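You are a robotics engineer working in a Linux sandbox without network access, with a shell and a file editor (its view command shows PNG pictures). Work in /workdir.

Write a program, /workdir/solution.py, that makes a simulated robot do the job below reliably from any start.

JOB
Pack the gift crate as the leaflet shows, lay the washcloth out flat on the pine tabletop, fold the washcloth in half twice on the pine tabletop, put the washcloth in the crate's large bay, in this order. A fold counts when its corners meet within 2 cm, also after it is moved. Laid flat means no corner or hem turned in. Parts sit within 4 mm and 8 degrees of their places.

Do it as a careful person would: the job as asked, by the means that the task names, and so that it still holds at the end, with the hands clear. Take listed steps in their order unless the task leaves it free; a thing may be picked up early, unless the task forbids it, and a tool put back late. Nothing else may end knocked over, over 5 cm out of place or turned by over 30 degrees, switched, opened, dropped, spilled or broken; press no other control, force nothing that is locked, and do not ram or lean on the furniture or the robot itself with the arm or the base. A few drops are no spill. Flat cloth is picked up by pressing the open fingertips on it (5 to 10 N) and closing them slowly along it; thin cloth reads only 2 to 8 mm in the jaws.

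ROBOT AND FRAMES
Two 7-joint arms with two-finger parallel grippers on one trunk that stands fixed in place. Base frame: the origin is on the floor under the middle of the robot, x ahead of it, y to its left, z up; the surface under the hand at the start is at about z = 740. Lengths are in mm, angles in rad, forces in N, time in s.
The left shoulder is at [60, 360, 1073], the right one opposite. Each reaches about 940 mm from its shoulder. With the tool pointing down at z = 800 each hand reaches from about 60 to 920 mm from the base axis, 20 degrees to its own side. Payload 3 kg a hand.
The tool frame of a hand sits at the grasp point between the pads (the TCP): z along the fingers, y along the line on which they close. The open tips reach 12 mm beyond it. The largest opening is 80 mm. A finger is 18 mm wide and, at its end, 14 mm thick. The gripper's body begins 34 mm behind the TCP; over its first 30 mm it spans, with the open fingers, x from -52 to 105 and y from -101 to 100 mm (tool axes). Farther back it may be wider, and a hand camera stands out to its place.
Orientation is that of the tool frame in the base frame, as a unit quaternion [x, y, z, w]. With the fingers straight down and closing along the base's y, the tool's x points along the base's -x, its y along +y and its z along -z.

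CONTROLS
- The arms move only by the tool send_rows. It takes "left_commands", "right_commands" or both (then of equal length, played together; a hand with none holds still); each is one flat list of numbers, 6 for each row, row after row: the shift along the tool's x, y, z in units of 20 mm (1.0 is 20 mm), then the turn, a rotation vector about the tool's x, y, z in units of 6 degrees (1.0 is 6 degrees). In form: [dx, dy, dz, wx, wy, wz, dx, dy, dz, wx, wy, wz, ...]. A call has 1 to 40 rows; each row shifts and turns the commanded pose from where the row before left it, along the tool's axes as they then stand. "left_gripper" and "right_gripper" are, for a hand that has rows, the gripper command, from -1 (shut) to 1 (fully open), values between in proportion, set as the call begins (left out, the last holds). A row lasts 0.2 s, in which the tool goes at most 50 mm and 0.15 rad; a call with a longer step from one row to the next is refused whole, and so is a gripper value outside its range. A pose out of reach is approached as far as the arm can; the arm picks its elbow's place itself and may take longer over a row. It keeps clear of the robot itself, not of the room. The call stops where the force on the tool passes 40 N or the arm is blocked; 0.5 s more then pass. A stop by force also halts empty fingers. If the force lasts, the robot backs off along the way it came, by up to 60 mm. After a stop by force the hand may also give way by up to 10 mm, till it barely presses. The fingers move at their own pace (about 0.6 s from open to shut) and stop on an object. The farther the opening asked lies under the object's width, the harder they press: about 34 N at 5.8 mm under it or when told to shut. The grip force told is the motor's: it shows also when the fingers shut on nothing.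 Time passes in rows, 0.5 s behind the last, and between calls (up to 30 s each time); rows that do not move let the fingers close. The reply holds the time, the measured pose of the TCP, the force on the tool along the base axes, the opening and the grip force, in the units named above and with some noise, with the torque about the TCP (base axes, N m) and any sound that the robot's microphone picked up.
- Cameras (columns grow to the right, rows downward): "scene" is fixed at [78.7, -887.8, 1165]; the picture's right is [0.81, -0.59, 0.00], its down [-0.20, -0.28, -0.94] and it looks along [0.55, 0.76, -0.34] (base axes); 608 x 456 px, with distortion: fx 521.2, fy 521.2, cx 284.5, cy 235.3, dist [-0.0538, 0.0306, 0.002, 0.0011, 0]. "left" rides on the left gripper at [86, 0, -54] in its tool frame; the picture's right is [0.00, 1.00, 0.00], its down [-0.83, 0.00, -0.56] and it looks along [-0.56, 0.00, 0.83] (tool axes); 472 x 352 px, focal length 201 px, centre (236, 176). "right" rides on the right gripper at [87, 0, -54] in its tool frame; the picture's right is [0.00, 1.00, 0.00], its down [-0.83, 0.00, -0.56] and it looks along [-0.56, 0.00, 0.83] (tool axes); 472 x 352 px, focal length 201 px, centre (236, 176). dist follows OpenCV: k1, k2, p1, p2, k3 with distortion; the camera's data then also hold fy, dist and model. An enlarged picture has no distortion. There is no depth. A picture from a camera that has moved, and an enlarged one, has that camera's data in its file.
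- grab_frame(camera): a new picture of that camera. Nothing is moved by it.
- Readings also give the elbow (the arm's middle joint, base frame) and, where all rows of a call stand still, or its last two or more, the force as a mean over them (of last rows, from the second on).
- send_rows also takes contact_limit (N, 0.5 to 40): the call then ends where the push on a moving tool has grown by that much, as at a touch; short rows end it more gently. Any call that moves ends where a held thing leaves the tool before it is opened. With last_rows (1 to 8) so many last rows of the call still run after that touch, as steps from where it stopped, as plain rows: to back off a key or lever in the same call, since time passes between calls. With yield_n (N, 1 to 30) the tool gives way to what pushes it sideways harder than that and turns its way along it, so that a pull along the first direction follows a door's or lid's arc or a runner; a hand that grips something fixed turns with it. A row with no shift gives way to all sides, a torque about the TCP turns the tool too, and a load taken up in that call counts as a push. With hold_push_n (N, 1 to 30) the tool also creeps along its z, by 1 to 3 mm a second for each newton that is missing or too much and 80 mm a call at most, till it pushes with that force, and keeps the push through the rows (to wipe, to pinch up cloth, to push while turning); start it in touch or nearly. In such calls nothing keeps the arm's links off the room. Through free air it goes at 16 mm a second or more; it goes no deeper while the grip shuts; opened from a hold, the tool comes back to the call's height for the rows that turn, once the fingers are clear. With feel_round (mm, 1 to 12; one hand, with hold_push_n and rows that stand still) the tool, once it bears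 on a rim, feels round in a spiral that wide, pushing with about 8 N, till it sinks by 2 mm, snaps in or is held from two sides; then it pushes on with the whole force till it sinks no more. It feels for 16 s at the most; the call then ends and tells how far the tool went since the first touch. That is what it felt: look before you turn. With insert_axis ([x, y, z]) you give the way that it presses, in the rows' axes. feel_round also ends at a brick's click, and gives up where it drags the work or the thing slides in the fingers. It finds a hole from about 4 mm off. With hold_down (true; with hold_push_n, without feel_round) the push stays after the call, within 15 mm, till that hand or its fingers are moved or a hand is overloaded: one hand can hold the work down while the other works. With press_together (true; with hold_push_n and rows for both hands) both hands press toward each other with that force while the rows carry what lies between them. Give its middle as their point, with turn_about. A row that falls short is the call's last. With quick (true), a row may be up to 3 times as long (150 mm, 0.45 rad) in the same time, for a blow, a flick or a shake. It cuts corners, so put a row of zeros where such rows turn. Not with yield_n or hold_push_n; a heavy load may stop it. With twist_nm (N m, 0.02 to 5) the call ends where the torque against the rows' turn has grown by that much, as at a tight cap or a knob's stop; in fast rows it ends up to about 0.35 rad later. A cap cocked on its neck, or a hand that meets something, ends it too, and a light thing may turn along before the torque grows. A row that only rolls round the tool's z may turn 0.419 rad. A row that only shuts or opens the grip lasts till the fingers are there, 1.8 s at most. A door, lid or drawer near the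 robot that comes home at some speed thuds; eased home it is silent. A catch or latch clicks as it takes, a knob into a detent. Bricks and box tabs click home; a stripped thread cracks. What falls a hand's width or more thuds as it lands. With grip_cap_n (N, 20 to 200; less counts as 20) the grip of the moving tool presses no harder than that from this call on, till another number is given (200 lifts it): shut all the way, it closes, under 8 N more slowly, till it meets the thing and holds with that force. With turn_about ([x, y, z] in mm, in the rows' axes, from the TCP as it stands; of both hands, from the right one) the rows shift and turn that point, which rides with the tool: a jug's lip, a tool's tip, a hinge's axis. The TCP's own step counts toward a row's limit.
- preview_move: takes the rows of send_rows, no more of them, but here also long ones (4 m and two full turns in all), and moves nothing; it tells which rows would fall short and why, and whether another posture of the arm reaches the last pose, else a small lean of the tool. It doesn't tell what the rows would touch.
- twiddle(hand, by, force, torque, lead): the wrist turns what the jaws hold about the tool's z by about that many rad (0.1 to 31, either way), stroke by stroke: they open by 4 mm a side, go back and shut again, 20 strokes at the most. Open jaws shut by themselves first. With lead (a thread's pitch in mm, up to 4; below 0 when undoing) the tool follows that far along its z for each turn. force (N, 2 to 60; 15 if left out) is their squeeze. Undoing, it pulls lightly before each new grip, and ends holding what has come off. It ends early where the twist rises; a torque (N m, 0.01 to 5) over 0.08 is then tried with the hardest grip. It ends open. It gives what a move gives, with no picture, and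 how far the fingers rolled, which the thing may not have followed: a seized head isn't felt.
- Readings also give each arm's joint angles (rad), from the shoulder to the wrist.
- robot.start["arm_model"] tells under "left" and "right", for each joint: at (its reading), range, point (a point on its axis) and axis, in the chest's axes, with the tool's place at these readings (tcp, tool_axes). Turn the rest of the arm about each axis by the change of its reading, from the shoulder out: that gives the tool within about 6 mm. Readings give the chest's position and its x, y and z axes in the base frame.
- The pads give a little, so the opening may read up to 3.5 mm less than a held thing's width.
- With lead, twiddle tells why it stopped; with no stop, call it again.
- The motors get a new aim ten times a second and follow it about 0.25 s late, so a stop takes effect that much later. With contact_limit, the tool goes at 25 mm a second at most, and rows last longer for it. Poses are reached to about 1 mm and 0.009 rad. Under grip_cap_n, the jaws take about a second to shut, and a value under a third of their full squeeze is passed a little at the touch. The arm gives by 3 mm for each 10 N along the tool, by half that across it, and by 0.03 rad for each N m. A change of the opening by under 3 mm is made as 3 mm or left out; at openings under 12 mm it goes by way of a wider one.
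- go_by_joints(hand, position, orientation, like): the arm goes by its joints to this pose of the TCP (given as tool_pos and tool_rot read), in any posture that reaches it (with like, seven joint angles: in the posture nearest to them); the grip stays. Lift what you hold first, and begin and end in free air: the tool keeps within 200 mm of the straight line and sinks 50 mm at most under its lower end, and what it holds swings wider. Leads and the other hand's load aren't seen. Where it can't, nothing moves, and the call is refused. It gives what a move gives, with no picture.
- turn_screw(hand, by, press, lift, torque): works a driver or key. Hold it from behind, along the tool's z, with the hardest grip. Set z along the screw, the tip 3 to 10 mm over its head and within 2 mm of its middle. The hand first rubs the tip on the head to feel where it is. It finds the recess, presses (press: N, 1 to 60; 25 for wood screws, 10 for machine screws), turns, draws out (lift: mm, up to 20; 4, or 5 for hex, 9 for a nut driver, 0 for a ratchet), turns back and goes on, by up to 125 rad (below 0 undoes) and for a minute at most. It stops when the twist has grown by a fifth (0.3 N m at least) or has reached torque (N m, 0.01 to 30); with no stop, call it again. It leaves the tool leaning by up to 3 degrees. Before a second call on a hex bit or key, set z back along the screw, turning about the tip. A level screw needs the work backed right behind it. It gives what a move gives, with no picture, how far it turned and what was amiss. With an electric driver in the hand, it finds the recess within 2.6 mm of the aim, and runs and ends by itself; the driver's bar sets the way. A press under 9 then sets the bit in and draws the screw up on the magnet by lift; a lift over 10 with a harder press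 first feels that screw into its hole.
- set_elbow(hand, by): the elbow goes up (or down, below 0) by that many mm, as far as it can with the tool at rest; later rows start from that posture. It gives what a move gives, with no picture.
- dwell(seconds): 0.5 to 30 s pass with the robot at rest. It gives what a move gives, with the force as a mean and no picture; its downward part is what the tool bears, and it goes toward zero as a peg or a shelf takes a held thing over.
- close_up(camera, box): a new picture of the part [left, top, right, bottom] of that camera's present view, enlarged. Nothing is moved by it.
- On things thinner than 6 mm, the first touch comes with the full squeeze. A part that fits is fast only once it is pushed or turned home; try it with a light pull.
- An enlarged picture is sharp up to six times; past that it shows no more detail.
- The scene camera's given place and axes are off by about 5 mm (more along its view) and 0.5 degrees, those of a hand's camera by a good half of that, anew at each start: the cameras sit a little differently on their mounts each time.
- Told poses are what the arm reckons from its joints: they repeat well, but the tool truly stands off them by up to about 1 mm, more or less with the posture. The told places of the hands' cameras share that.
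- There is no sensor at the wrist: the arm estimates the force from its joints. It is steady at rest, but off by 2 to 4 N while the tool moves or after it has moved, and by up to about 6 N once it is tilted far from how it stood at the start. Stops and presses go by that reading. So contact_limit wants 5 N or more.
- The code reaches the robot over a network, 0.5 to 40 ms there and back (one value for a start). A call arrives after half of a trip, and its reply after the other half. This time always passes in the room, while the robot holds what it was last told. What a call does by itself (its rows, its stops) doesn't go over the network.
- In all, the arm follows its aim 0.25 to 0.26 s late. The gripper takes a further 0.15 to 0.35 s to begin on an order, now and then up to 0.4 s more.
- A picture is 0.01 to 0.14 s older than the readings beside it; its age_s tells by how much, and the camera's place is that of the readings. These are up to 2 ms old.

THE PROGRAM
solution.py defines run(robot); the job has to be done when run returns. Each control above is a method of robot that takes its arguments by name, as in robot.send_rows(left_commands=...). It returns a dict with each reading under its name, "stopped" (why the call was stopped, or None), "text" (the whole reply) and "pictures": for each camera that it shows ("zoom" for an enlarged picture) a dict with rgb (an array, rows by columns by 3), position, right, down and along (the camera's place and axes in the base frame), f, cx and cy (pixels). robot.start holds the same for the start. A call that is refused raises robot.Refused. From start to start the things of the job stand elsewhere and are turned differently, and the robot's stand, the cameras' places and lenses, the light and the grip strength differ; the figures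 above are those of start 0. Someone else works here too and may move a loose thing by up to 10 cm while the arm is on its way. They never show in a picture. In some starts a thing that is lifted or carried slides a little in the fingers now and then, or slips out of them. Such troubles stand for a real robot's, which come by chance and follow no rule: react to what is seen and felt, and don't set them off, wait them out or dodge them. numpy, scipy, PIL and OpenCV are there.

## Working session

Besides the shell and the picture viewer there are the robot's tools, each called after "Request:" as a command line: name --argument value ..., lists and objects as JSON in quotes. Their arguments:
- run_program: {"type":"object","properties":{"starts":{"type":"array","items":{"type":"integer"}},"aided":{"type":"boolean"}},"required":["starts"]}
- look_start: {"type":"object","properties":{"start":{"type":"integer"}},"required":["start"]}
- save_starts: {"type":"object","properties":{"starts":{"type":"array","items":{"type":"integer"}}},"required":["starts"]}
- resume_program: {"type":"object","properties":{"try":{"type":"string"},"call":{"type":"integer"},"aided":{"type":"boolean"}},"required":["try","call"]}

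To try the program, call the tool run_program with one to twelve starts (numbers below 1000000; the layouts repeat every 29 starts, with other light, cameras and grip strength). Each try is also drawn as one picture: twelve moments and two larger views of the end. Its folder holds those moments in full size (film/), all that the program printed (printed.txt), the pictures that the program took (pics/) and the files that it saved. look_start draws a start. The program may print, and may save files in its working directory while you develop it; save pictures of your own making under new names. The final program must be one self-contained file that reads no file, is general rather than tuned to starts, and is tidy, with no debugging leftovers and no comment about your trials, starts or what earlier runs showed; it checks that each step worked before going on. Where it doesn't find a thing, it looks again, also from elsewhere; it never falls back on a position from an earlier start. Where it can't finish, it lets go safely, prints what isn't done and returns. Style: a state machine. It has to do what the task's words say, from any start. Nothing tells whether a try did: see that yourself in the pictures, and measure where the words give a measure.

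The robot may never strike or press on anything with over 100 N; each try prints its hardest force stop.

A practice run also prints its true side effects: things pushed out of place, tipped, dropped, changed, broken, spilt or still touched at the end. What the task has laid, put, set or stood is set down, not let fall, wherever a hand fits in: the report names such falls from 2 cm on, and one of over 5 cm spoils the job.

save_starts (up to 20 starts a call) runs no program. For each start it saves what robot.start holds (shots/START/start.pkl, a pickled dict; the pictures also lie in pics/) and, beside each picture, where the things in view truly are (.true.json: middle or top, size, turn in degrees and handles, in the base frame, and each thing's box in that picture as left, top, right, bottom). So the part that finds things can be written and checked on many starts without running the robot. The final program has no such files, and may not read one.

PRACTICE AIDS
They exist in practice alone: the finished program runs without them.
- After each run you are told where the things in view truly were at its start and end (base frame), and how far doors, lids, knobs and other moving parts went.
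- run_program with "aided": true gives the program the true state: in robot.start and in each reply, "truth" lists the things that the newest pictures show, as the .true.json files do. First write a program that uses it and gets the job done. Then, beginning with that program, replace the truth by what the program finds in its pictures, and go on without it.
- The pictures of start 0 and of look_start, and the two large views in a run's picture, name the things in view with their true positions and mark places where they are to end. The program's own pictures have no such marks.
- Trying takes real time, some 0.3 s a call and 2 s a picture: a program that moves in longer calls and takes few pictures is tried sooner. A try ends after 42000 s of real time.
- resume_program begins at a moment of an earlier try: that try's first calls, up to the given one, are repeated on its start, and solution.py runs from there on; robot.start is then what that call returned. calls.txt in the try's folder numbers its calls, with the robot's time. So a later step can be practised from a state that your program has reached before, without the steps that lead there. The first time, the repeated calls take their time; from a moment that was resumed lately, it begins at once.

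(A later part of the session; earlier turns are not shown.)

```bash
cd /workdir && cat src/a_base.py src/b_see.py
```

```text
import collections
import itertools

import cv2
import numpy as np
from scipy import ndimage
from scipy.optimize import least_squares
from scipy.spatial.transform import Rotation

HANDS = ("left", "right")
SHOULDER = {"left": np.array([60.0, 360.0, 1073.0]), "right": np.array([60.0, -360.0, 1073.0])}
TABLE_Z = 740.0
TIP = 12.0                      # fingertips beyond the TCP
CAMERA = np.array([86.0, 0.0, -54.0])   # in the tool frame
UPPER_ARM, FOREARM = 326.6, 392.8
FOREARM_CRANK = 0.212           # between the forearm's axis and the line from elbow to wrist
WRIST_BEND = 12.0               # a straighter wrist may flip over
WRIST_REACH = 706.0             # shoulder to wrist, a little short of the straight arm
WRIST_ROOM = 280.0              # the least that the wrist stays ahead of the shoulder
WRIST_ROLL = (-3.648, 2.077)    # range of the last joint
DOWN = np.diag([-1.0, 1.0, -1.0])
UP = np.array([0.0, 0.0, 1.0])


class Trouble(Exception):
    """A step did not work; the state machine decides whether to try it again."""


# ---------------------------------------------------------------- geometry

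def other(hand):
    return HANDS[hand == "left"]


def unit(v):
    return np.asarray(v, float) / max(np.linalg.norm(v), 1e-9)


def wrap(angle, period=360.0):
    return (angle + period / 2) % period - period / 2


def bearing(v):
    return float(np.degrees(np.arctan2(v[1], v[0])))


def heading(angle):
    return np.array([np.cos(np.radians(angle)), np.sin(np.radians(angle))])


def about_z(angle):
    return Rotation.from_euler("z", angle, degrees=True).as_matrix()


def at(xy, height):
    """The point that lies so high above the tabletop."""
    return np.array([xy[0], xy[1], TABLE_Z + height])


class Pose:
    """A tool pose: position, yaw from the straight-down stance, and the way the fingers lean (degrees)."""

    def __init__(self, pos, yaw=0.0, lean=(0.0, 0.0)):
        self.pos, self.yaw, self.lean = np.array(pos, float), float(yaw), np.array(lean, float)

    @classmethod
    def from_matrix(cls, pos, rot, yaw_near):
        lean = unit(rot[:2, 2]) * np.degrees(np.arccos(np.clip(-rot[2, 2], -1, 1)))
        turn = cls(pos, 0, lean).tilt.T @ rot @ DOWN
        return cls(pos, yaw_near + wrap(bearing(turn[:, 0]) - yaw_near), lean)

    @property
    def tilt(self):
        return Rotation.from_rotvec(np.radians([self.lean[1], -self.lean[0], 0])).as_matrix()

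    @property
    def rot(self):
        return self.tilt @ about_z(self.yaw) @ DOWN

    def shifted(self, by):
        return Pose(self.pos + np.pad(np.asarray(by, float), (0, 3 - len(by))), self.yaw, self.lean)

    def raised_to(self, height):
        return Pose(at(self.pos, height), self.yaw, self.lean)

    def toward(self, other, share):
        return Pose(self.pos + (other.pos - self.pos) * share, self.yaw + (other.yaw - self.yaw) * share,
                    self.lean + (other.lean - self.lean) * share)

    def place(self, points):
        """Points of the tool frame in the base frame."""
        return np.asarray(points, float) @ self.rot.T + self.pos


def yaw_range(hand, pos, margin=14.0):
    """The yaws that the wrist allows at a place."""
    out = bearing(np.asarray(pos)[:2] - SHOULDER[hand][:2])
    low, high = np.degrees(WRIST_ROLL) if hand == "left" else -np.degrees(WRIST_ROLL[::-1])
    return out + low + margin, out + high - margin


def allowed_yaws(hand, pos, yaw, period=360.0):
    low, high = yaw_range(hand, pos)
    return list(np.arange(low + (yaw - low) % period, high, period))


def wrist_bend(wrist, along):
    """How far (degrees) the tool is bent down or aside from the forearm, with the elbow up."""
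    far, out = np.linalg.norm(wrist), unit(wrist[:2])
    elbow = np.arccos(np.clip((FOREARM ** 2 + far ** 2 - UPPER_ARM ** 2) / (2 * FOREARM * far), -1, 1))
    forearm = np.arccos(-wrist[2] / far) - elbow - FOREARM_CRANK
    aside = np.arcsin(abs(along[1] * out[0] - along[0] * out[1]))
    return np.degrees(forearm - np.arctan2(along[:2] @ out, -along[2]) + 0.6 * aside)


def reach_left(hand, pose):
    """How much farther the arm could stretch, draw in or straighten its wrist; below zero the pose is out of reach."""
    along = pose.rot[:, 2]
    flange = pose.pos - 207.0 * along - SHOULDER[hand]
    wrist = flange - 88.0 * unit(flange - along * (flange @ along))
    return min(WRIST_REACH - np.linalg.norm(wrist), flange[0] - WRIST_ROOM, 3.0 * (wrist_bend(wrist, along) - WRIST_BEND))


def leaned_to_reach(hand, pose, most=50.0):
    """The pose with the fingers leaned away from the shoulder just as far as the reach needs."""
    out = unit((pose.pos - SHOULDER[hand])[:2])
    leaned = (Pose(pose.pos, pose.yaw, pose.lean + out * angle) for angle in np.arange(0.0, most + 1, 2.0))
    return max(leaned, key=lambda p: min(reach_left(hand, p), 0.0))


def viewing_pose(hand, target, yaw, distance, pitch=0.0):
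    """A pose in reach from which the hand's camera has the target in the clear part of its picture."""
    out = unit((target - SHOULDER[hand])[:2])
    sight = CAMERA + distance * unit([-0.33, 0.0, 0.95])
    poses = (Pose(target, yaw, heading(yaw) * pitch + out * angle) for angle in sorted(range(-30, 50, 2), key=abs))
    return max((pose.shifted(-pose.rot @ sight) for pose in poses), key=lambda pose: min(reach_left(hand, pose), 15.0))


class View:
    """A picture with its camera."""

    def __init__(self, picture, mount=None):
        self.rgb = picture["rgb"]
        self.f, self.centre = picture["f"], np.array([picture["cx"], picture["cy"]]) - 0.5
        self.told_pos = np.array(picture["position"], float)
        axes = np.column_stack([picture[k] for k in ("right", "down", "along")])
        self.told_axes = Rotation.from_matrix(axes).as_matrix()
        self.correct(np.zeros(6) if mount is None else mount)

    def correct(self, mount):
        """Apply the camera's error on its mount: a shift and a turn in its own axes."""
        self.pos = self.told_pos + self.told_axes @ mount[:3]
        self.axes = self.told_axes @ Rotation.from_rotvec(mount[3:]).as_matrix()

    def pixels(self, points):
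        seen = (np.asarray(points, float) - self.pos) @ self.axes
        return seen[..., :2] / np.maximum(seen[..., 2:], 1e-3) * self.f + self.centre

    def rays(self, pixels):
        flat = (np.asarray(pixels, float) - self.centre) / self.f
        rays = np.concatenate([flat, np.ones_like(flat[..., :1])], -1) @ self.axes.T
        return rays / np.linalg.norm(rays, axis=-1, keepdims=True)

    def on_level(self, pixels, height):
        rays = self.rays(pixels)
        return self.pos + rays * (TABLE_Z + height - self.pos[2]) / np.minimum(rays[..., 2:], -1e-3)

    def shows(self, points, margin=0.0):
        px = self.pixels(points)
        return np.all((px >= margin) & (px <= np.array(self.rgb.shape[1::-1]) - 1 - margin), -1)

    def behind_fingers(self, points):
        """Whether the points lie in the part of the picture that the hand itself takes up."""
        seen = (np.asarray(points, float) - self.pos) @ self.axes
        return seen[..., 1] > 0.2 * seen[..., 2]

    @staticmethod
    def read(image, pixels):
        px = np.clip(pixels, -1e4, 1e4).astype(np.float32)
        return cv2.remap(image, px[..., 0], px[..., 1], cv2.INTER_LINEAR, borderMode=cv2.BORDER_REPLICATE)

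    def sample(self, points, image=None):
        return self.read(self.rgb if image is None else image, self.pixels(points))


class Grid:
    """A raster over the table: rows run along x, columns along y."""

    def __init__(self, low, high, step=1.0):
        self.low, self.step = np.array(low, float), step
        self.xy = np.stack(np.meshgrid(*(np.arange(a, b, step) for a, b in zip(low, high)), indexing="ij"), -1)

    def level(self, height):
        return np.concatenate([self.xy, np.full_like(self.xy[..., :1], TABLE_Z + height)], -1)

    def to_table(self, cells):
        """OpenCV's (column, row) as (x, y)."""
        return np.asarray(cells, float)[..., ::-1] * self.step + self.low

    def read(self, image, xy):
        cells = np.moveaxis((np.asarray(xy, float) - self.low) / self.step, -1, 0)
        return ndimage.map_coordinates(image.astype(np.float32), cells.reshape(2, -1), order=1).reshape(cells.shape[1:])


# ---------------------------------------------------------------- the robot

class Arms:
    """The robot's controls in terms of poses in the base frame."""

    def __init__(self, robot):
        self.robot, self.now = robot, robot.start
        self.mount = {hand: np.zeros(6) for hand in HANDS}
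        self.aim = {hand: self.pose(hand) for hand in HANDS}    # where the next rows begin
        self.readings = dict.fromkeys(HANDS, 1)                 # how many readings that rests on

    def pose(self, hand):
        pos = np.array(self.now[hand + "_tool_pos"])
        roll = np.degrees(self.now[hand + "_joint angles"][6])
        near = bearing(pos - SHOULDER[hand]) + (roll if hand == "left" else -roll)
        return Pose.from_matrix(pos, Rotation.from_quat(self.now[hand + "_tool_rot"]).as_matrix(), near)

    def gap(self, hand):
        return self.now[hand + "_finger_gap"]

    def force(self, hand):
        return np.array(self.now.get(hand + "_mean force", self.now[hand + "_wrist_force"]))

    def send(self, poses, gap=None, **options):
        """Play one row for each pose, with one hand or both; returns why the call was stopped, if it was."""
        for hand, own in poses.items():
            options[hand + "_commands"] = self.rows([self.aim[hand]] + own)
            opening = gap.get(hand) if isinstance(gap, dict) else gap
            if opening is not None:
                options[hand + "_gripper"] = float(np.clip(opening / 40.0 - 1, -1, 1))
        self.now = self.robot.send_rows(**options)
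        stopped = self.now["stopped"] or ("out of reach" if "out of reach" in self.now["text"] else None)
        for hand, own in poses.items():
            self.track(hand, None if stopped or "hold_push_n" in options else own[-1])
        return stopped

    def track(self, hand, goal):
        """Each move ends a little off its aim, so the aim is averaged over the readings since the last stop."""
        read = self.pose(hand)
        if goal is None or np.linalg.norm(goal.pos - read.pos) + abs(goal.yaw - read.yaw) > 2.5:
            self.aim[hand], self.readings[hand] = read, 0
        elif goal is not self.aim[hand]:
            self.readings[hand] = min(self.readings[hand] + 1, 5)
            self.aim[hand] = goal.toward(read, 1 / self.readings[hand])

    def wait(self, hands, rows=1, **options):
        return self.send({hand: [self.aim[hand]] * rows for hand in ([hands] if hands in HANDS else hands)}, **options)

    def move(self, paths, step=46.0, rest=0, **options):
        """Lead the hands in step through their waypoints; `step` is mm a row, for all legs or for each."""
        paths = {hand: [path] if isinstance(path, Pose) else list(path) for hand, path in paths.items()}
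        legs = max(map(len, paths.values()))
        paths = {hand: [self.aim[hand]] + path + path[-1:] * (legs - len(path)) for hand, path in paths.items()}
        poses = {hand: [] for hand in paths}
        for leg, length in enumerate(np.broadcast_to(step, legs)):
            ends = [path[leg:leg + 2] for path in paths.values()]
            count = int(np.ceil(max(max(np.linalg.norm(b.pos - a.pos) / length, 0.1,
                                        (abs(b.yaw - a.yaw) + np.linalg.norm(b.lean - a.lean)) / 8.4)
                                    for a, b in ends)))
            for hand, (a, b) in zip(paths, ends):
                poses[hand] += [a.toward(b, (k + 1) / count) for k in range(count)]
        poses = {hand: own + own[-1:] * rest for hand, own in poses.items()}
        for first in range(0, max(map(len, poses.values())), 40):
            stopped = self.send({hand: own[first:first + 40] for hand, own in poses.items()}, **options)
            if stopped:
                return stopped
        return None

    @staticmethod
    def rows(poses):
        rows = []
        for a, b in itertools.pairwise(poses):
            shift = a.rot.T @ (b.pos - a.pos)
            turn = Rotation.from_matrix(a.rot.T @ b.rot).as_rotvec()
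            shift *= min(1.0, 49.5 / max(np.linalg.norm(shift), 1e-9))
            turn *= min(1.0, 0.149 / max(np.linalg.norm(turn), 1e-9))
            rows += np.round(np.r_[shift / 20.0, np.degrees(turn) / 6.0], 6).tolist()
        return rows

    def look(self, hand, points=None, margin=6.0):
        """A picture from a hand's camera, enlarged to the given points if there are any."""
        if points is None:
            return View(self.robot.grab_frame(camera=hand)["pictures"][hand], self.mount[hand])
        whole = self.camera_at(hand, self.pose(hand))
        size = np.array(whole.rgb.shape[1::-1])
        px = whole.pixels(points)
        low = np.clip(px.min(0) - margin, 0, size - 24)
        high = np.clip(px.max(0) + margin, low + 24, size)
        reply = self.robot.close_up(camera=hand, box=[int(v) for v in np.r_[low, high]])
        return View(reply["pictures"]["zoom"], self.mount[hand])

    def camera_at(self, hand, pose):
        """Where a hand's camera would be, with the tool at this pose."""
        start = self.robot.start
        view = View(start["pictures"][hand])
        turn = pose.rot @ Rotation.from_quat(start[hand + "_tool_rot"]).as_matrix().T
        view.told_pos = pose.pos + turn @ (view.told_pos - start[hand + "_tool_pos"])
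        view.told_axes = turn @ view.told_axes
        view.correct(self.mount[hand])
        return view


# ---------------------------------------------------------------- seeing edges

def strokes(corners, length=4.0, closed=False, trim=0.0):
    """A line through the corners, cut into short strokes (n x 2 x 3); `trim` is left out at each corner."""
    corners = np.asarray(corners, float)
    cut = []
    for a, b in itertools.pairwise(np.vstack([corners, corners[:1]]) if closed else corners):
        a, b = a + unit(b - a) * trim, b - unit(b - a) * trim
        cut += itertools.pairwise(np.linspace(a, b, int(np.linalg.norm(b - a) / length + 1.99)))
    return np.array(cut)


def ring(xy, radius, height, count=28, start=0.0, sweep=360.0):
    """Strokes along a level circle, counter-clockwise."""
    radius /= np.cos(np.radians(sweep / count / 2))
    points = np.r_[xy, height] + radius * np.pad(heading(start + np.linspace(0, sweep, count + 1)).T, ((0, 0), (0, 1)))
    return np.stack([points[:-1], points[1:]], 1)


def rectangle(xy, half, height):
    """The corners of a level rectangle, counter-clockwise."""
    return np.c_[np.add(xy, np.multiply(half, [(1, 1), (-1, 1), (-1, -1), (1, -1)])), [height] * 4]


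def placed(points, spot):
    """Points of a thing's own frame, with the thing at the spot (x, y, yaw, height of its foot)."""
    return np.asarray(points, float) @ about_z(spot[2]).T + at(spot, spot[3])


def own_frame(points, spot):
    return (np.asarray(points, float) - at(spot, spot[3])) @ about_z(spot[2])


class Edges:
    """Where a picture shows an edge near each stroke of an outline.

    In an image of one channel the edge has to rise to the stroke's right; in one of several any change counts.
    """

    def __init__(self, view, image, outline, reach):
        self.view = view
        ends = view.pixels(outline)
        along = ends[:, 1] - ends[:, 0]
        self.normal = along[:, ::-1] * [-1, 1] / np.maximum(np.linalg.norm(along, axis=1, keepdims=True), 1e-6)
        self.scale = (outline.mean(1) - view.pos) @ view.axes[:, 2] / view.f
        blur = max(0.3, 0.7 * np.median(self.scale))
        step = blur / 2
        offsets = np.arange(-np.ceil(reach / step) - 5, np.ceil(reach / step) + 6) * step
        across = self.normal[:, None] * (offsets / self.scale[:, None])[..., None]
        profile = np.mean([view.read(image, (ends[:, 0] + along * share)[:, None] + across)
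                           for share in (0.1, 0.3, 0.5, 0.7, 0.9)], 0)
        slope = ndimage.gaussian_filter1d(profile, 2.0, axis=1, order=1) / step
        slope = np.linalg.norm(slope, axis=2) if slope.ndim == 3 else slope
        peaks = (slope[:, 5:-5] >= slope[:, 4:-6]) & (slope[:, 5:-5] > slope[:, 6:-4]) & (slope[:, 5:-5] > 0)
        best = 5 + np.argmax(slope[:, 5:-5] * peaks * (1 - 0.4 * (offsets[5:-5] / reach) ** 2), 1)
        before, peak, after = (slope[np.arange(len(best)), best + k] for k in (-1, 0, 1))
        shift = offsets[best] + step * np.clip((after - before) / (2 * np.maximum(2 * peak - before - after, 1e-9)), -1, 1)
        self.pixels = ends.mean(1) + self.normal * (shift / self.scale)[:, None]
        self.open = view.shows(outline.mean(1), 3.0)
        self.strength = np.where(peaks.any(1) & self.open, peak, 0.0)
        self.weight = np.minimum(1.0, self.strength / (np.percentile(self.strength[self.open], 70) + 1e-9)
                                 ) if self.open.any() else self.strength

    def misses(self, outline):
        """How far (mm) each stroke lies from its edge."""
        return np.sum((self.view.pixels(outline.mean(1)) - self.pixels) * self.normal, 1) * self.scale

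    def hits(self, outline, within):
        return (np.abs(self.misses(outline)) < within) & (self.weight > 0.2)


def fit_outline(sights, place, guess, reaches, leeway):
    """Lay outlines on the edges in pictures.

    Each sight is (view, image, outline); place(parameters, view, outline) puts the outline in the base frame, and
    `leeway` is how far each parameter may stray. Returns them and the share of strokes that found their edge.
    """
    found = guess = np.array(guess, float)
    sights = [sight for sight in sights if len(sight[2]) >= 8]
    if not sights:
        return found, 0.0
    for reach in reaches:
        edges = [(Edges(view, image, place(found, view, own), reach), own) for view, image, own in sights]

        def misfit(trial):
            misses = np.concatenate([e.misses(place(trial, e.view, own)) for e, own in edges]) / (reach / 4)
            damped = np.sign(misses) * np.sqrt(np.log1p(misses ** 2)) * np.concatenate([e.weight for e, _ in edges])
            return np.r_[damped, (trial - guess) / leeway]

        found = least_squares(misfit, found, x_scale=leeway, max_nfev=15).x
    hits = sum(e.hits(place(found, e.view, own), reaches[-1] / 2).sum() for e, own in edges)
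    return found, hits / max(sum(e.open.sum() for e, _ in edges), 12)


def fit_spot(sights, spot, reaches, leeway):
    """Like fit_outline, for a thing that stands level."""
    found, share = fit_outline(sights, lambda trial, view, own: placed(own, np.r_[trial, spot[3]]),
                               spot[:3], reaches, leeway)
    return np.r_[found, spot[3]], share


# ---------------------------------------------------------------- seeing colours and shapes

def brightness(view):
    return view.rgb.astype(np.float32).mean(2)


def tones(view, blur=0.5):
    """Per pixel: lightness, redness and blueness as logarithms; the last two hardly change in shadow."""
    red, green, blue = np.moveaxis(np.log(cv2.GaussianBlur(view.rgb.astype(np.float32), (0, 0), blur) + 6), -1, 0)
    return np.dstack([0.6 * green, 2 * (red - green), blue - green])


def ramp(values, low, high):
    return np.clip((values - low) / (high - low), 0, 1).astype(np.float32)


def colours(view, white):
    """How well each pixel matches each colour of the job, from 0 to 1; `white` is the camera's tone for white."""
    _, redness, blueness = np.moveaxis(tones(view, 1.0) - white, -1, 0)
    rosy = redness / 2 + 0.55 * blueness        # zero for white and for pine of any shade
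    lit = ramp(brightness(view), 10, 22)
    unclipped = ramp(view.rgb.max(2).astype(float), 252, 244)
    return {
        "green": ramp(rosy, -0.2, -0.35) * ramp(blueness, 0.05, -0.05) * lit,
        "blue": ramp(blueness, 0.08, 0.18) * ramp(redness, -0.2, -0.4) * lit,
        "pink": ramp(rosy, 0.2, 0.35) * ramp(blueness, 0.0, 0.08) * ramp(redness / 2 - blueness, -0.02, 0.06) * lit,
        "purple": ramp(blueness, 0.1, 0.3) * ramp(redness, -0.25, -0.05) * ramp(blueness - redness / 2, -0.25, -0.1) * lit,
        "red": ramp(rosy, 0.25, 0.45) * ramp(blueness, 0.0, -0.08) * lit,
        "orange": ramp(blueness, -0.5, -0.65) * ramp(rosy, 0.1, 0.04) * lit,
        "white": ramp(np.hypot(redness / 2, blueness), 0.16, 0.07) * lit,
        "pale": ramp(rosy, -0.01, -0.08) * ramp(rosy, -0.35, -0.22) * ramp(blueness, 0.0, -0.1) * lit
                * ramp(redness, 0.5, 0.35) * (0.6 + 0.4 * unclipped),
        "brown": ramp(rosy, 0.04, 0.1) * ramp(blueness, -0.25, -0.42) * lit,
        "pine": ramp(np.abs(rosy), 0.15, 0.09) * ramp(blueness, -0.14, -0.22) * unclipped + (1 - unclipped) * 0.8,
    }


def edge_directions(image, softness):
    """The gradient of a raster along x and y, with all but the faintest edges brought to the same strength."""
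    slopes = np.stack([ndimage.gaussian_filter(image, 0.9, order=order) for order in ((1, 0), (0, 1))], -1)
    return slopes / (np.linalg.norm(slopes, axis=-1, keepdims=True) + softness)


def mosaic(views, images, points):
    """The mean of what the views show at the points."""
    shown = [view.shows(points) & ~view.behind_fingers(points) for view in views]
    total = sum(view.sample(points, image) * own for view, image, own in zip(views, images, shown))
    return (total / np.maximum(sum(shown), 1)).astype(np.float32)


def match(grid, layers, radius, yaws, allowed=True):
    """The x, y and yaw at which a pattern fits best, and its score.

    Each layer is a raster and a function that gives its weights at points of the pattern's own frame.
    """
    cells = np.ceil(radius / grid.step)
    own = Grid([-cells * grid.step] * 2, [(cells + 0.5) * grid.step] * 2, grid.step)
    scores = np.array([sum(cv2.filter2D(raster, -1, weights(own.xy @ about_z(yaw)[:2, :2]).astype(np.float32),
                                        borderType=cv2.BORDER_CONSTANT) for raster, weights in layers)
                       for yaw in yaws]) * allowed
    turn, *cell = np.unravel_index(np.argmax(scores), scores.shape)
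    return np.r_[grid.xy[tuple(cell)], yaws[turn]], float(scores.max())


def box_distance(points, half, rounding=0.0):
    over = np.abs(points) - np.asarray(half) + rounding
    return np.linalg.norm(np.maximum(over, 0), axis=-1) + np.minimum(over.max(-1), 0) - rounding


def patch(half, rounding, between, weight):
    """Weights that average over the band lying `between` two distances from a rounded rectangle."""
    def weights(xy):
        distance = box_distance(xy, half, rounding)
        inside = (distance >= between[0]) & (distance <= between[1])
        return weight * inside / inside.sum()
    return weights


def disc(inner, outer, weight):
    return patch((0, 0), 0, (inner, outer), weight)


def border(places, values):
    """The place at which the values rise most sharply, and by how much."""
    rise = ndimage.gaussian_filter1d(values, 1.5, order=1) * 1.5 * np.sqrt(2 * np.pi)
    return float(places[np.argmax(rise)]), float(rise.max())
```

```bash
cd /workdir && cat src/c_things.py src/d_plan.py
```

```text
# ---------------------------------------------------------------- bodies that may be in the way

class Solid:
    """An upright box on the table, with its corners rounded and its top domed as far as told."""

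    def __init__(self, spot, middle, half, top, rounding=0.0, dome=0.0):
        self.spot, self.middle, self.half, self.top, self.rounding, self.dome = spot, middle, half, top, rounding, dome

    def distance(self, points):
        own = own_frame(points, self.spot)
        aside = box_distance(own[..., :2] - self.middle, self.half, self.rounding) + self.dome
        above = own[..., 2] - self.top + self.dome
        return np.hypot(np.maximum(aside, 0), np.maximum(above, 0)) + np.minimum(np.maximum(aside, above), 0) - self.dome


class Table:
    """The tabletop, by its near, right and left edges."""

    def __init__(self, near, right, left):
        self.near, self.right, self.left = near, right, left

    def distance(self, points):
        return points[..., 2] - TABLE_Z

    def holds(self, xy):
        return (xy[..., 0] > self.near) & (xy[..., 1] > self.right) & (xy[..., 1] < self.left)


class Leaflet:
    """The sheet that leans back behind the crate."""
    SLANT, HEIGHT = 0.506, 265.0

    def __init__(self, foot, left_end):
        self.foot, self.left_end = foot, left_end

    def distance(self, points):
        height = points[..., 2] - TABLE_Z
        before = (self.foot + self.SLANT * height - points[..., 0]) / np.hypot(1, self.SLANT)
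        return np.maximum.reduce([before, points[..., 1] - self.left_end, height - self.HEIGHT])


class Gripper:
    """A hand as boxes in its tool frame: three for each finger, then body, camera, camera arm and wrist."""

    def __init__(self, pose, gap):
        finger = np.array([[(-9, 0, -7), (9, 14.5, TIP)], [(-10, 4, -20), (10, 21, -7)], [(-11, 4, -34), (11, 27, -20)]])
        finger += [0, gap / 2, 0]
        rest = [[(-45, -102, -126), (36, 102, -34)], [(67, -17, -73), (105, 17, -35)],
                [(30, -8, -100), (70, 8, -55)], [(-60, -60, -260), (60, 60, -126)]]
        self.pose, self.boxes = pose, np.sort(np.vstack([finger, finger * [1, -1, 1], rest]), 1)

    def distance(self, points):
        own = (points - self.pose.pos) @ self.pose.rot
        return np.min([box_distance(own - box.mean(0), (box[1] - box[0]) / 2) for box in self.boxes], 0)

    def skin(self):
        """Points all over the hand, in the tool frame."""
        points = []
        for low, high in self.boxes:
            spacing = min(high - low) / 3.5
            inside = np.array(list(itertools.product(*(np.linspace(a, b, int((b - a) / spacing) + 2)
                                                       for a, b in zip(low, high)))))
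            points.append(inside[np.any((inside == low)[:, :2], 1) | np.any(inside == high, 1)])
        return np.vstack(points)


def clearance(points, bodies):
    return np.min([body.distance(points) for body in bodies], 0)


def in_sight(view, outline, spot, bodies):
    """The strokes of an outline that none of the bodies hides."""
    if not bodies:
        return outline
    points = placed(outline.mean(1), spot)
    back = view.pos - points
    far = np.linalg.norm(back, axis=1, keepdims=True)
    shares = (4.0 + np.linspace(0, 1, 40) * np.minimum(far - 44.0, 160.0)) / far
    return outline[clearance(points[:, None] + back[:, None] * shares[..., None], bodies).min(1) > 1.0]


# ---------------------------------------------------------------- the parts

class Part:
    """A thing to be packed. Its own frame stands in the middle of its foot."""
    grips = ()          # (yaw of the hand from the part's, width in the jaws, cost)
    yaws = (0.0,)       # the turns to try when looking for it
    mouth = 35.0        # height at which its place in the crate begins
    grip_aside = 0.0    # how far from its middle, toward the hand's camera, it is gripped
    swatches = ()       # (colour, point at which it shows from any side)
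    least_score = 0.4

    def __init__(self, name, seat):
        self.name, self.seat = name, np.array(seat, float)
        self.spot, self.packed = None, False

    def find(self, views, palettes, grid, floor=0.0, allowed=True):
        """Where the part's colours show best on the grid, or None."""
        layers = [(mosaic(views, [palette[colour] for palette in palettes], grid.level(floor + height)), weights)
                  for height, colour, weights in self.pattern()]
        found, score = match(grid, layers, self.radius + 14, self.yaws, allowed)
        return np.r_[found, floor] if score > self.least_score else None

    def shows_at(self, view, palette, spot):
        """How well the part's colours show at the spot, from 0 to 1."""
        return np.mean([view.sample(placed(ring(point[:2], 3.0, point[2], 6), spot), palette[colour])
                        for colour, point in self.swatches])

    def sight(self, view, spot, bodies=()):
        return view, tones(view), in_sight(view, self.outline(own_frame(view.pos, spot)), spot, bodies)

    def measure(self, views, spot, bodies=(), reaches=(5.0, 2.5, 1.2)):
        leeway = (8.0, 8.0, 10.0 if len(self.yaws) > 1 else 1e-3)
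        return fit_spot([self.sight(view, spot, bodies) for view in views], spot, reaches, leeway)

    def hull(self, margin=0.0):
        """Points round its foot and its top."""
        return np.vstack([strokes(rectangle((0, 0), np.add(self.half, margin), height), 8.0, closed=True)[:, 0]
                          for height in (0, self.height)])


class RoundPart(Part):
    barrels = ()        # (radius, from, to) of its upright walls
    marks = ()          # (radius, height) of the lines that run round it

    @property
    def half(self):
        return self.radius, self.radius

    @property
    def grips(self):
        return [(yaw, 2 * self.radius, 0.0) for yaw in range(0, 360, 15)]

    def solids(self, spot):
        return [Solid(spot, (0, 0), (radius, radius), top, radius) for radius, _, top in self.barrels]

    def outline(self, eye):
        toward, far = bearing(eye), np.linalg.norm(eye[:2])
        lines = [ring((0, 0), self.barrels[-1][0] - 0.3, self.height, 20)]
        if far > 2 * self.radius:
            lines += [ring((0, 0), radius, height, 10, toward - 65, 130) for radius, height in self.marks]
            for (radius, low, high), side in itertools.product(self.barrels, (-1, 1)):
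                flank = radius * heading(toward + side * np.degrees(np.arccos(radius / far)))
                lines.append(strokes([np.r_[flank, low], np.r_[flank, high]], 5.0, trim=2.0))
        return np.vstack(lines)


class Bottle(RoundPart):
    radius, height, grip_height = 17.0, 84.0, 54.0
    barrels = (17.0, 0.0, 60.0), (11.2, 70.0, 84.0)
    marks = (17.0, 0.5), (17.0, 14.0), (17.0, 48.0)
    swatches = [("white", (0, 0, 83))] * 2 + [("orange", np.r_[13 * heading(turn), 58]) for turn in range(0, 360, 90)]

    def pattern(self):
        return (84, "white", disc(0, 9, 0.6)), (84, "white", disc(15, 20, -0.4)), (62, "orange", disc(11, 16, 0.6))


class Balm(RoundPart):
    radius, height, grip_height = 9.7, 58.0, 46.0
    barrels = (9.5, 0.0, 32.0), (9.7, 32.0, 58.0)
    marks = (9.5, 0.3), (9.7, 32.0)
    swatches = ("white", (0, 0, 56)), ("red", (0, 0, 8))

    def pattern(self):
        return ((58, "white", disc(0, 8, 0.8)), (58, "white", disc(13, 19, -0.8)), (8, "red", disc(0, 9, 0.6)),
                (50, "orange", disc(11, 18, -0.6)))


class Ball(RoundPart):
    radius, height, grip_height = 24.0, 51.0, 31.5

    def __init__(self, colour, seat):
        super().__init__(colour + " ball", seat)
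        self.colour = colour
        self.swatches = [(colour, np.r_[12 * heading(turn), 28]) for turn in range(0, 360, 90)]

    def pattern(self):
        return (25.5, self.colour, disc(0, 21, 1.0)), (25.5, self.colour, disc(28, 36, -0.8))

    def solids(self, spot):
        return [Solid(spot, (0, 0), self.half, self.height, self.radius, 23.0)]

    def outline(self, eye):
        middle = UP * self.height / 2
        back, far = unit(eye - middle), np.linalg.norm(eye - middle)
        aside = unit(np.cross(UP + [1e-3, 0, 0], back))
        circle = ring((0, 0), self.radius * np.sqrt(1 - (self.radius / far) ** 2), self.radius ** 2 / far, 36)
        return middle + circle @ np.array([aside, np.cross(back, aside), back])


class Soap(Part):
    half, radius, height, grip_height = (28.0, 12.0), 30.0, 40.0, 34.0
    grips = (0, 24.0, 0.0), (180, 24.0, 0.0), (90, 56.0, 4.0), (270, 56.0, 4.0)
    yaws = tuple(range(0, 180, 10))
    swatches = ("pale", (-21, 0, 38)), ("pale", (21, 0, 38))
    least_score = 0.25
    BAND, EDGE = 12.0, 3.0

    def pattern(self):
        return ((40, "pale", patch((26, 10), 0, (-99, 0), 1.85)), (40, "pale", patch((10, 10), 0, (-99, 0), -1.3)),
                (40, "pale", patch(self.half, 0, (2, 8), -0.7)))

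    def solids(self, spot):
        return [Solid(spot, (0, 0), self.half, self.height, self.EDGE)]

    def outline(self, eye):
        core = np.vstack([rectangle((0, 0), np.subtract(self.half, self.EDGE), height)
                          for height in (self.EDGE, self.height - self.EDGE)])
        lines = [silhouette(core, eye, self.EDGE)]
        face = np.sign(eye[1]) * self.half[1]
        for x in (-self.BAND, self.BAND):
            lines.append(strokes([(x, -10, self.height), (x, 10, self.height)], 2.5))
            if abs(eye[1]) > 0.3 * eye[2]:
                lines.append(strokes([(x, face, 3), (x, face, self.height - 3)]))
        return np.vstack(lines)


class Divider(Part):
    half, radius, height, grip_height = (97.0, 2.5), 97.0, 52.0, 46.0
    grips = (0, 5.0, 0.0), (180, 5.0, 0.0)
    yaws = tuple(range(-90, 90, 3))
    mouth, grip_aside = 40.0, 13.0
    swatches = [("brown", (x, 0, 16)) for x in (-80, -30, 30, 80)]
    least_score = 0.25
    REST = 5.0          # how high its rest holds it
    PROFILE = (97, 0), (97, 32), (40, 32), (28, 52), (-28, 52), (-40, 32), (-97, 32), (-97, 0)

    def pattern(self):
        return ((12, "brown", patch((96, 2), 0, (-99, 0), 0.3)), (27, "brown", patch((96, 2), 0, (-99, 0), 0.5)),
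                (47, "brown", patch((30, 2), 0, (-99, 0), 0.2)), (16, "brown", patch((85, 12), 0, (15, 23), -0.7)))

    def solids(self, spot):
        return [Solid(spot, (0, 0), (half, 2.5), top) for half, top in ((97, 32), (38, 42), (32, 52))]

    def outline(self, eye):
        """From the side its near face shows; from above, both edges of its top."""
        def face(y, profile):
            return strokes([(x, y, z) for x, z in profile], trim=1.5)

        if abs(eye[1]) > 0.1 * eye[2]:
            return face(2.5 * np.sign(eye[1]), self.PROFILE)
        top = (np.array(self.PROFILE) * [np.sign(eye[0]), 1])[1:5]
        return np.vstack([face(-2.5, top), face(2.5, top)])

    def end_offset(self, view, place, side):
        """How far along and across one end stands off where `place` puts it, seen against a bright ground."""
        grid = Grid((self.half[0] - 24, -9), (self.half[0] + 12, 9), 0.1)
        points = place(np.dstack([grid.xy * [side, 1], np.full(grid.xy.shape[:2], self.PROFILE[1][1])]))
        shade = view.sample(points, tones(view, 1.0) @ np.float32([1, -0.5, 1]))
        rise = ndimage.gaussian_filter1d(shade[:100].mean(0), 3.0, order=1)
        thick = int(2 * self.half[1] / grid.step)
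        first = np.argmax(rise[thick:] - rise[:-thick])
        rise = ndimage.gaussian_filter1d(shade[:, first + 10:first + thick - 10].mean(1), 4.0, order=1)
        rise *= view.shows(points[:, first], 1.0)
        if rise.max() < 0.01:
            raise Trouble("the divider's end does not show")
        return (grid.xy[np.argmax(rise), first + thick // 2] - [self.half[0], 0]) * [side, 1]


def silhouette(corners, eye, rounding):
    """The outline of a convex body with rounded edges, from the corners of its core."""
    flat = (corners[:, :2] - eye[:2]) / (eye[2] - corners[:, 2:])
    line = strokes(corners[cv2.convexHull(flat.astype(np.float32), returnPoints=False)[:, 0]], closed=True)
    outward = np.cross(line[:, 1] - line[:, 0], eye - line[:, 0])
    return line + rounding * (outward / np.linalg.norm(outward, axis=1, keepdims=True))[:, None]


def leaflet_parts():
    """The parts in the leaflet's order, each with its seat in the crate's frame (x, y, yaw, height of its foot)."""
    return [Divider("divider", (32, 0, 90, 5.5)),
            Soap("soap", (128, -52, 90, 24)), Balm("lip balm", (128, 16, 0, 24)), Bottle("bottle", (128, 66, 0, 24)),
            Ball("blue", (68, 0, 0, 24)), Ball("green", (68, -63, 0, 24)), Ball("pink", (68, 63, 0, 24))]


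# ---------------------------------------------------------------- the crate

class Crate:
    """The crate with its white insert; x runs from the large bay to the insert."""
    HALF, INNER, RIM, FLOOR, INSERT = (164.0, 104.0), (158.0, 98.0), 40.0, 5.0, 35.0
    BAY, BAY_HALF = (-64.5, 0.0), (92.5, 97.0)
    POCKETS = {Soap: ((13.0, 29.0), 0.0), Balm: ((10.5, 10.5), 10.5), Bottle: ((18.0, 18.0), 18.0),
               Ball: ((21.25, 21.25), 21.25)}

    def __init__(self, parts):
        self.parts, self.spot = parts, None

    def pockets(self):
        """Middle, half size and rounding of the pockets that are still empty."""
        return [(part.seat[:2], *self.POCKETS[type(part)]) for part in self.parts
                if type(part) in self.POCKETS and not part.packed]

    def spot_of(self, seat):
        return np.r_[placed(np.r_[seat[:2], 0.0], self.spot)[:2], self.spot[2] + seat[2], seat[3]]

    def insert_hull(self):
        return placed(rectangle((92, 0), (76, 108), self.RIM), self.spot)

    def solids(self):
        walls = [((x, 0), (3, 104)) for x in (-161, 161)] + [((0, y), (164, 3)) for y in (-101, 101)]
        return ([Solid(self.spot, middle, half, self.RIM) for middle, half in walls]
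                + [Solid(self.spot, (99, 0), (60, 98), self.INSERT)]
                + [Solid(self.spot, (32, y), (7.5, 3.5), 38.0) for y in (-94.5, 94.5)])

    def contents(self):
        return [solid for part in self.parts if part.packed for solid in part.solids(self.spot_of(part.seat))]

    def find(self, view, grid):
        """Where the insert shows best on the grid, or None."""
        points = grid.level(self.INSERT)
        shown = (view.shows(points, 2.0) & ~view.behind_fingers(points))[..., None]
        tone = view.sample(points, tones(view))
        rims, rand = edge_directions(tone[..., 0], 0.01) * shown, edge_directions(-tone[..., 2], 0.02) * shown

        def across(shapes, axis):
            def weights(xy):
                distance = np.min([box_distance(xy - middle, half, rounding) for middle, half, rounding in shapes], 0)
                near = np.exp(-0.5 * (distance / grid.step) ** 2)
                return near * np.gradient(distance, grid.step, axis=axis) / near.sum()
            return weights

        pairs = [(rand, [((98, 0), (58, 96), 0.0)])] + ([(rims, self.pockets())] if self.pockets() else [])
        layers = [(np.float32(edges[..., axis]), across(shapes, axis)) for edges, shapes in pairs for axis in (0, 1)]
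        found, score = match(grid, layers, 190.0, np.arange(-30.0, 31.0, 2.0))
        return np.r_[found, 0.0] if score > 0.2 * len(pairs) else None

    def sight(self, view, spot, bodies=()):
        """The edges at which a bright top meets a darker wall or pocket."""
        lines = [ring(middle, rounding, self.INSERT, int(1.4 * rounding)) if rounding
                 else strokes(rectangle(middle, half, self.INSERT), closed=True, trim=2.0)
                 for middle, half, rounding in self.pockets()]
        walls = np.vstack([strokes(rectangle((0, 0), self.INNER, self.RIM - 0.3), 10.0, closed=True, trim=4.0),
                           strokes(rectangle((0, 0), self.HALF, self.RIM - 0.3)[::-1], 10.0, closed=True, trim=4.0)])
        back = own_frame(view.pos, spot) - walls[:, 0]
        along = (walls[:, 1] - walls[:, 0]) / np.linalg.norm(walls[:, 1] - walls[:, 0], axis=1, keepdims=True)
        lines.append(walls[np.cross(along, back)[:, 2] > 0.25 * back[:, 2]])
        return view, brightness(view), in_sight(view, np.vstack(lines), spot, bodies)

    def measure(self, view, spot, bodies=(), reaches=(5.0, 2.5, 1.2)):
        return fit_spot([self.sight(view, spot, bodies)], spot, reaches, (8.0, 8.0, 4.0))

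    def calibrate(self, views, bodies):
        """From views all round the insert: the crate's spot, the camera's error on its mount, and the fit's share."""
        def place(trial, view, own):
            view.correct(trial[3:])
            return placed(own, np.r_[trial[:3], 0.0])

        sights = [self.sight(view, self.spot, own) for view, own in zip(views, bodies)]
        found, share = fit_outline(sights, place, np.r_[self.spot[:3], np.zeros(6)], (10, 10, 6, 4, 2, 1.2, 1.2),
                                   np.r_[30.0, 30.0, 10.0, [5.0] * 3, [0.01] * 3])
        return np.r_[found[:3], 0.0], found[3:], share


# ---------------------------------------------------------------- planning grips and ways

PITCHES = (0.0, -10.0, 10.0, -20.0, 20.0, -30.0, -40.0)


def grip_pose(part, spot, yaw, pitch):
    return Pose(at(spot[:2] - heading(yaw) * part.grip_aside, spot[3] + part.grip_height), yaw, heading(yaw) * pitch)


def grips_at(hand, part, spot, bodies, play):
    """The grips that fit at a spot with the jaws `play` wider than the part: (pitch, width) -> [(cost, pose)]."""
    bodies = [body for body in bodies if body.distance(at(spot, 30.0)) < 200.0]
    skins = {width: Gripper(None, width + play).skin() for _, width, _ in part.grips}
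    grips = {}
    for pitch, (turn, width, cost) in itertools.product(PITCHES, part.grips):
        for yaw in allowed_yaws(hand, spot, spot[2] + turn):
            pose, skin = grip_pose(part, spot, yaw, pitch), skins[width]
            spare = min(reach_left(hand, pose), reach_left(hand, pose.shifted(UP * 90)))
            if spare < 0:
                continue
            room = np.min(clearance(pose.place(skin), bodies) / np.where(skin[:, 2] > -34, 1.0, 2.5))
            if room > 0.5:
                total = cost + 30 * np.exp(-room / 2.5) + 6 * np.exp(-spare / 8) + abs(pitch) / 10
                grips.setdefault((pitch, width), []).append((total, pose))
    return grips


class Transfer:
    """How one hand takes a part and where it leaves it; `seat` is in the crate's frame."""
    TAKE_PLAY, LEAVE_PLAY = 16.0, 5.0

    def __init__(self, hand, part, seat, pitch, width, take, leave):
        self.hand, self.part, self.seat, self.pitch, self.width = hand, part, seat, pitch, width
        self.take, self.leave = take, leave

    @classmethod
    def best(cls, part, crate, seat, bodies, hand_costs):
        options = []
        for hand, extra in hand_costs.items():
            takes = grips_at(hand, part, part.spot, bodies, cls.TAKE_PLAY)
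            leaves = grips_at(hand, part, crate.spot_of(seat), bodies, cls.LEAVE_PLAY) if takes else {}
            options += [(extra + a + b + abs(take.yaw - leave.yaw) / 90, (hand, part, seat, *grip, take, leave))
                        for grip in takes for a, take in takes[grip] for b, leave in leaves.get(grip, ())]
        return cls(*min(options, key=lambda option: option[0])[1]) if options else None


class Hold:
    """How a part sits in a hand: its own frame in the tool's."""

    def __init__(self, rot, pos):
        self.rot, self.pos = rot, pos

    @classmethod
    def of(cls, spot, pose):
        return cls(pose.rot.T @ about_z(spot[2]), pose.rot.T @ (at(spot, spot[3]) - pose.pos))

    def slid(self, by, turn=0.0):
        """After a shift and a turn in the part's own frame."""
        return Hold(self.rot @ about_z(turn), self.in_tool(by))

    def in_tool(self, points):
        return np.asarray(points, float) @ self.rot.T + self.pos

    def pose_for(self, spot, yaw_near):
        """The tool pose that stands the part upright at the spot."""
        rot = about_z(spot[2]) @ self.rot.T
        return Pose.from_matrix(at(spot, spot[3]) - rot @ self.pos, rot, yaw_near)


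def route(start, goal, skin, bodies, room=14.0):
    """Waypoints that go up, across at the lowest height that leaves room, and down."""
    ends = [start.pos[2] - TABLE_Z, goal.pos[2] - TABLE_Z]
    count = int(np.linalg.norm(goal.pos - start.pos) / 12 + abs(goal.yaw - start.yaw) / 7) + 2
    for height in np.arange(min(ends), max(max(ends), 300.0) + 20.0, 20.0):
        a, b = start.raised_to(max(height, ends[0])), goal.raised_to(max(height, ends[1]))
        if all(clearance(a.toward(b, share).place(skin), bodies).min() > room for share in np.linspace(0, 1, count)):
            break
    return [a] * bool(height > ends[0]) + [b] * bool(height > ends[1]) + [goal]
```

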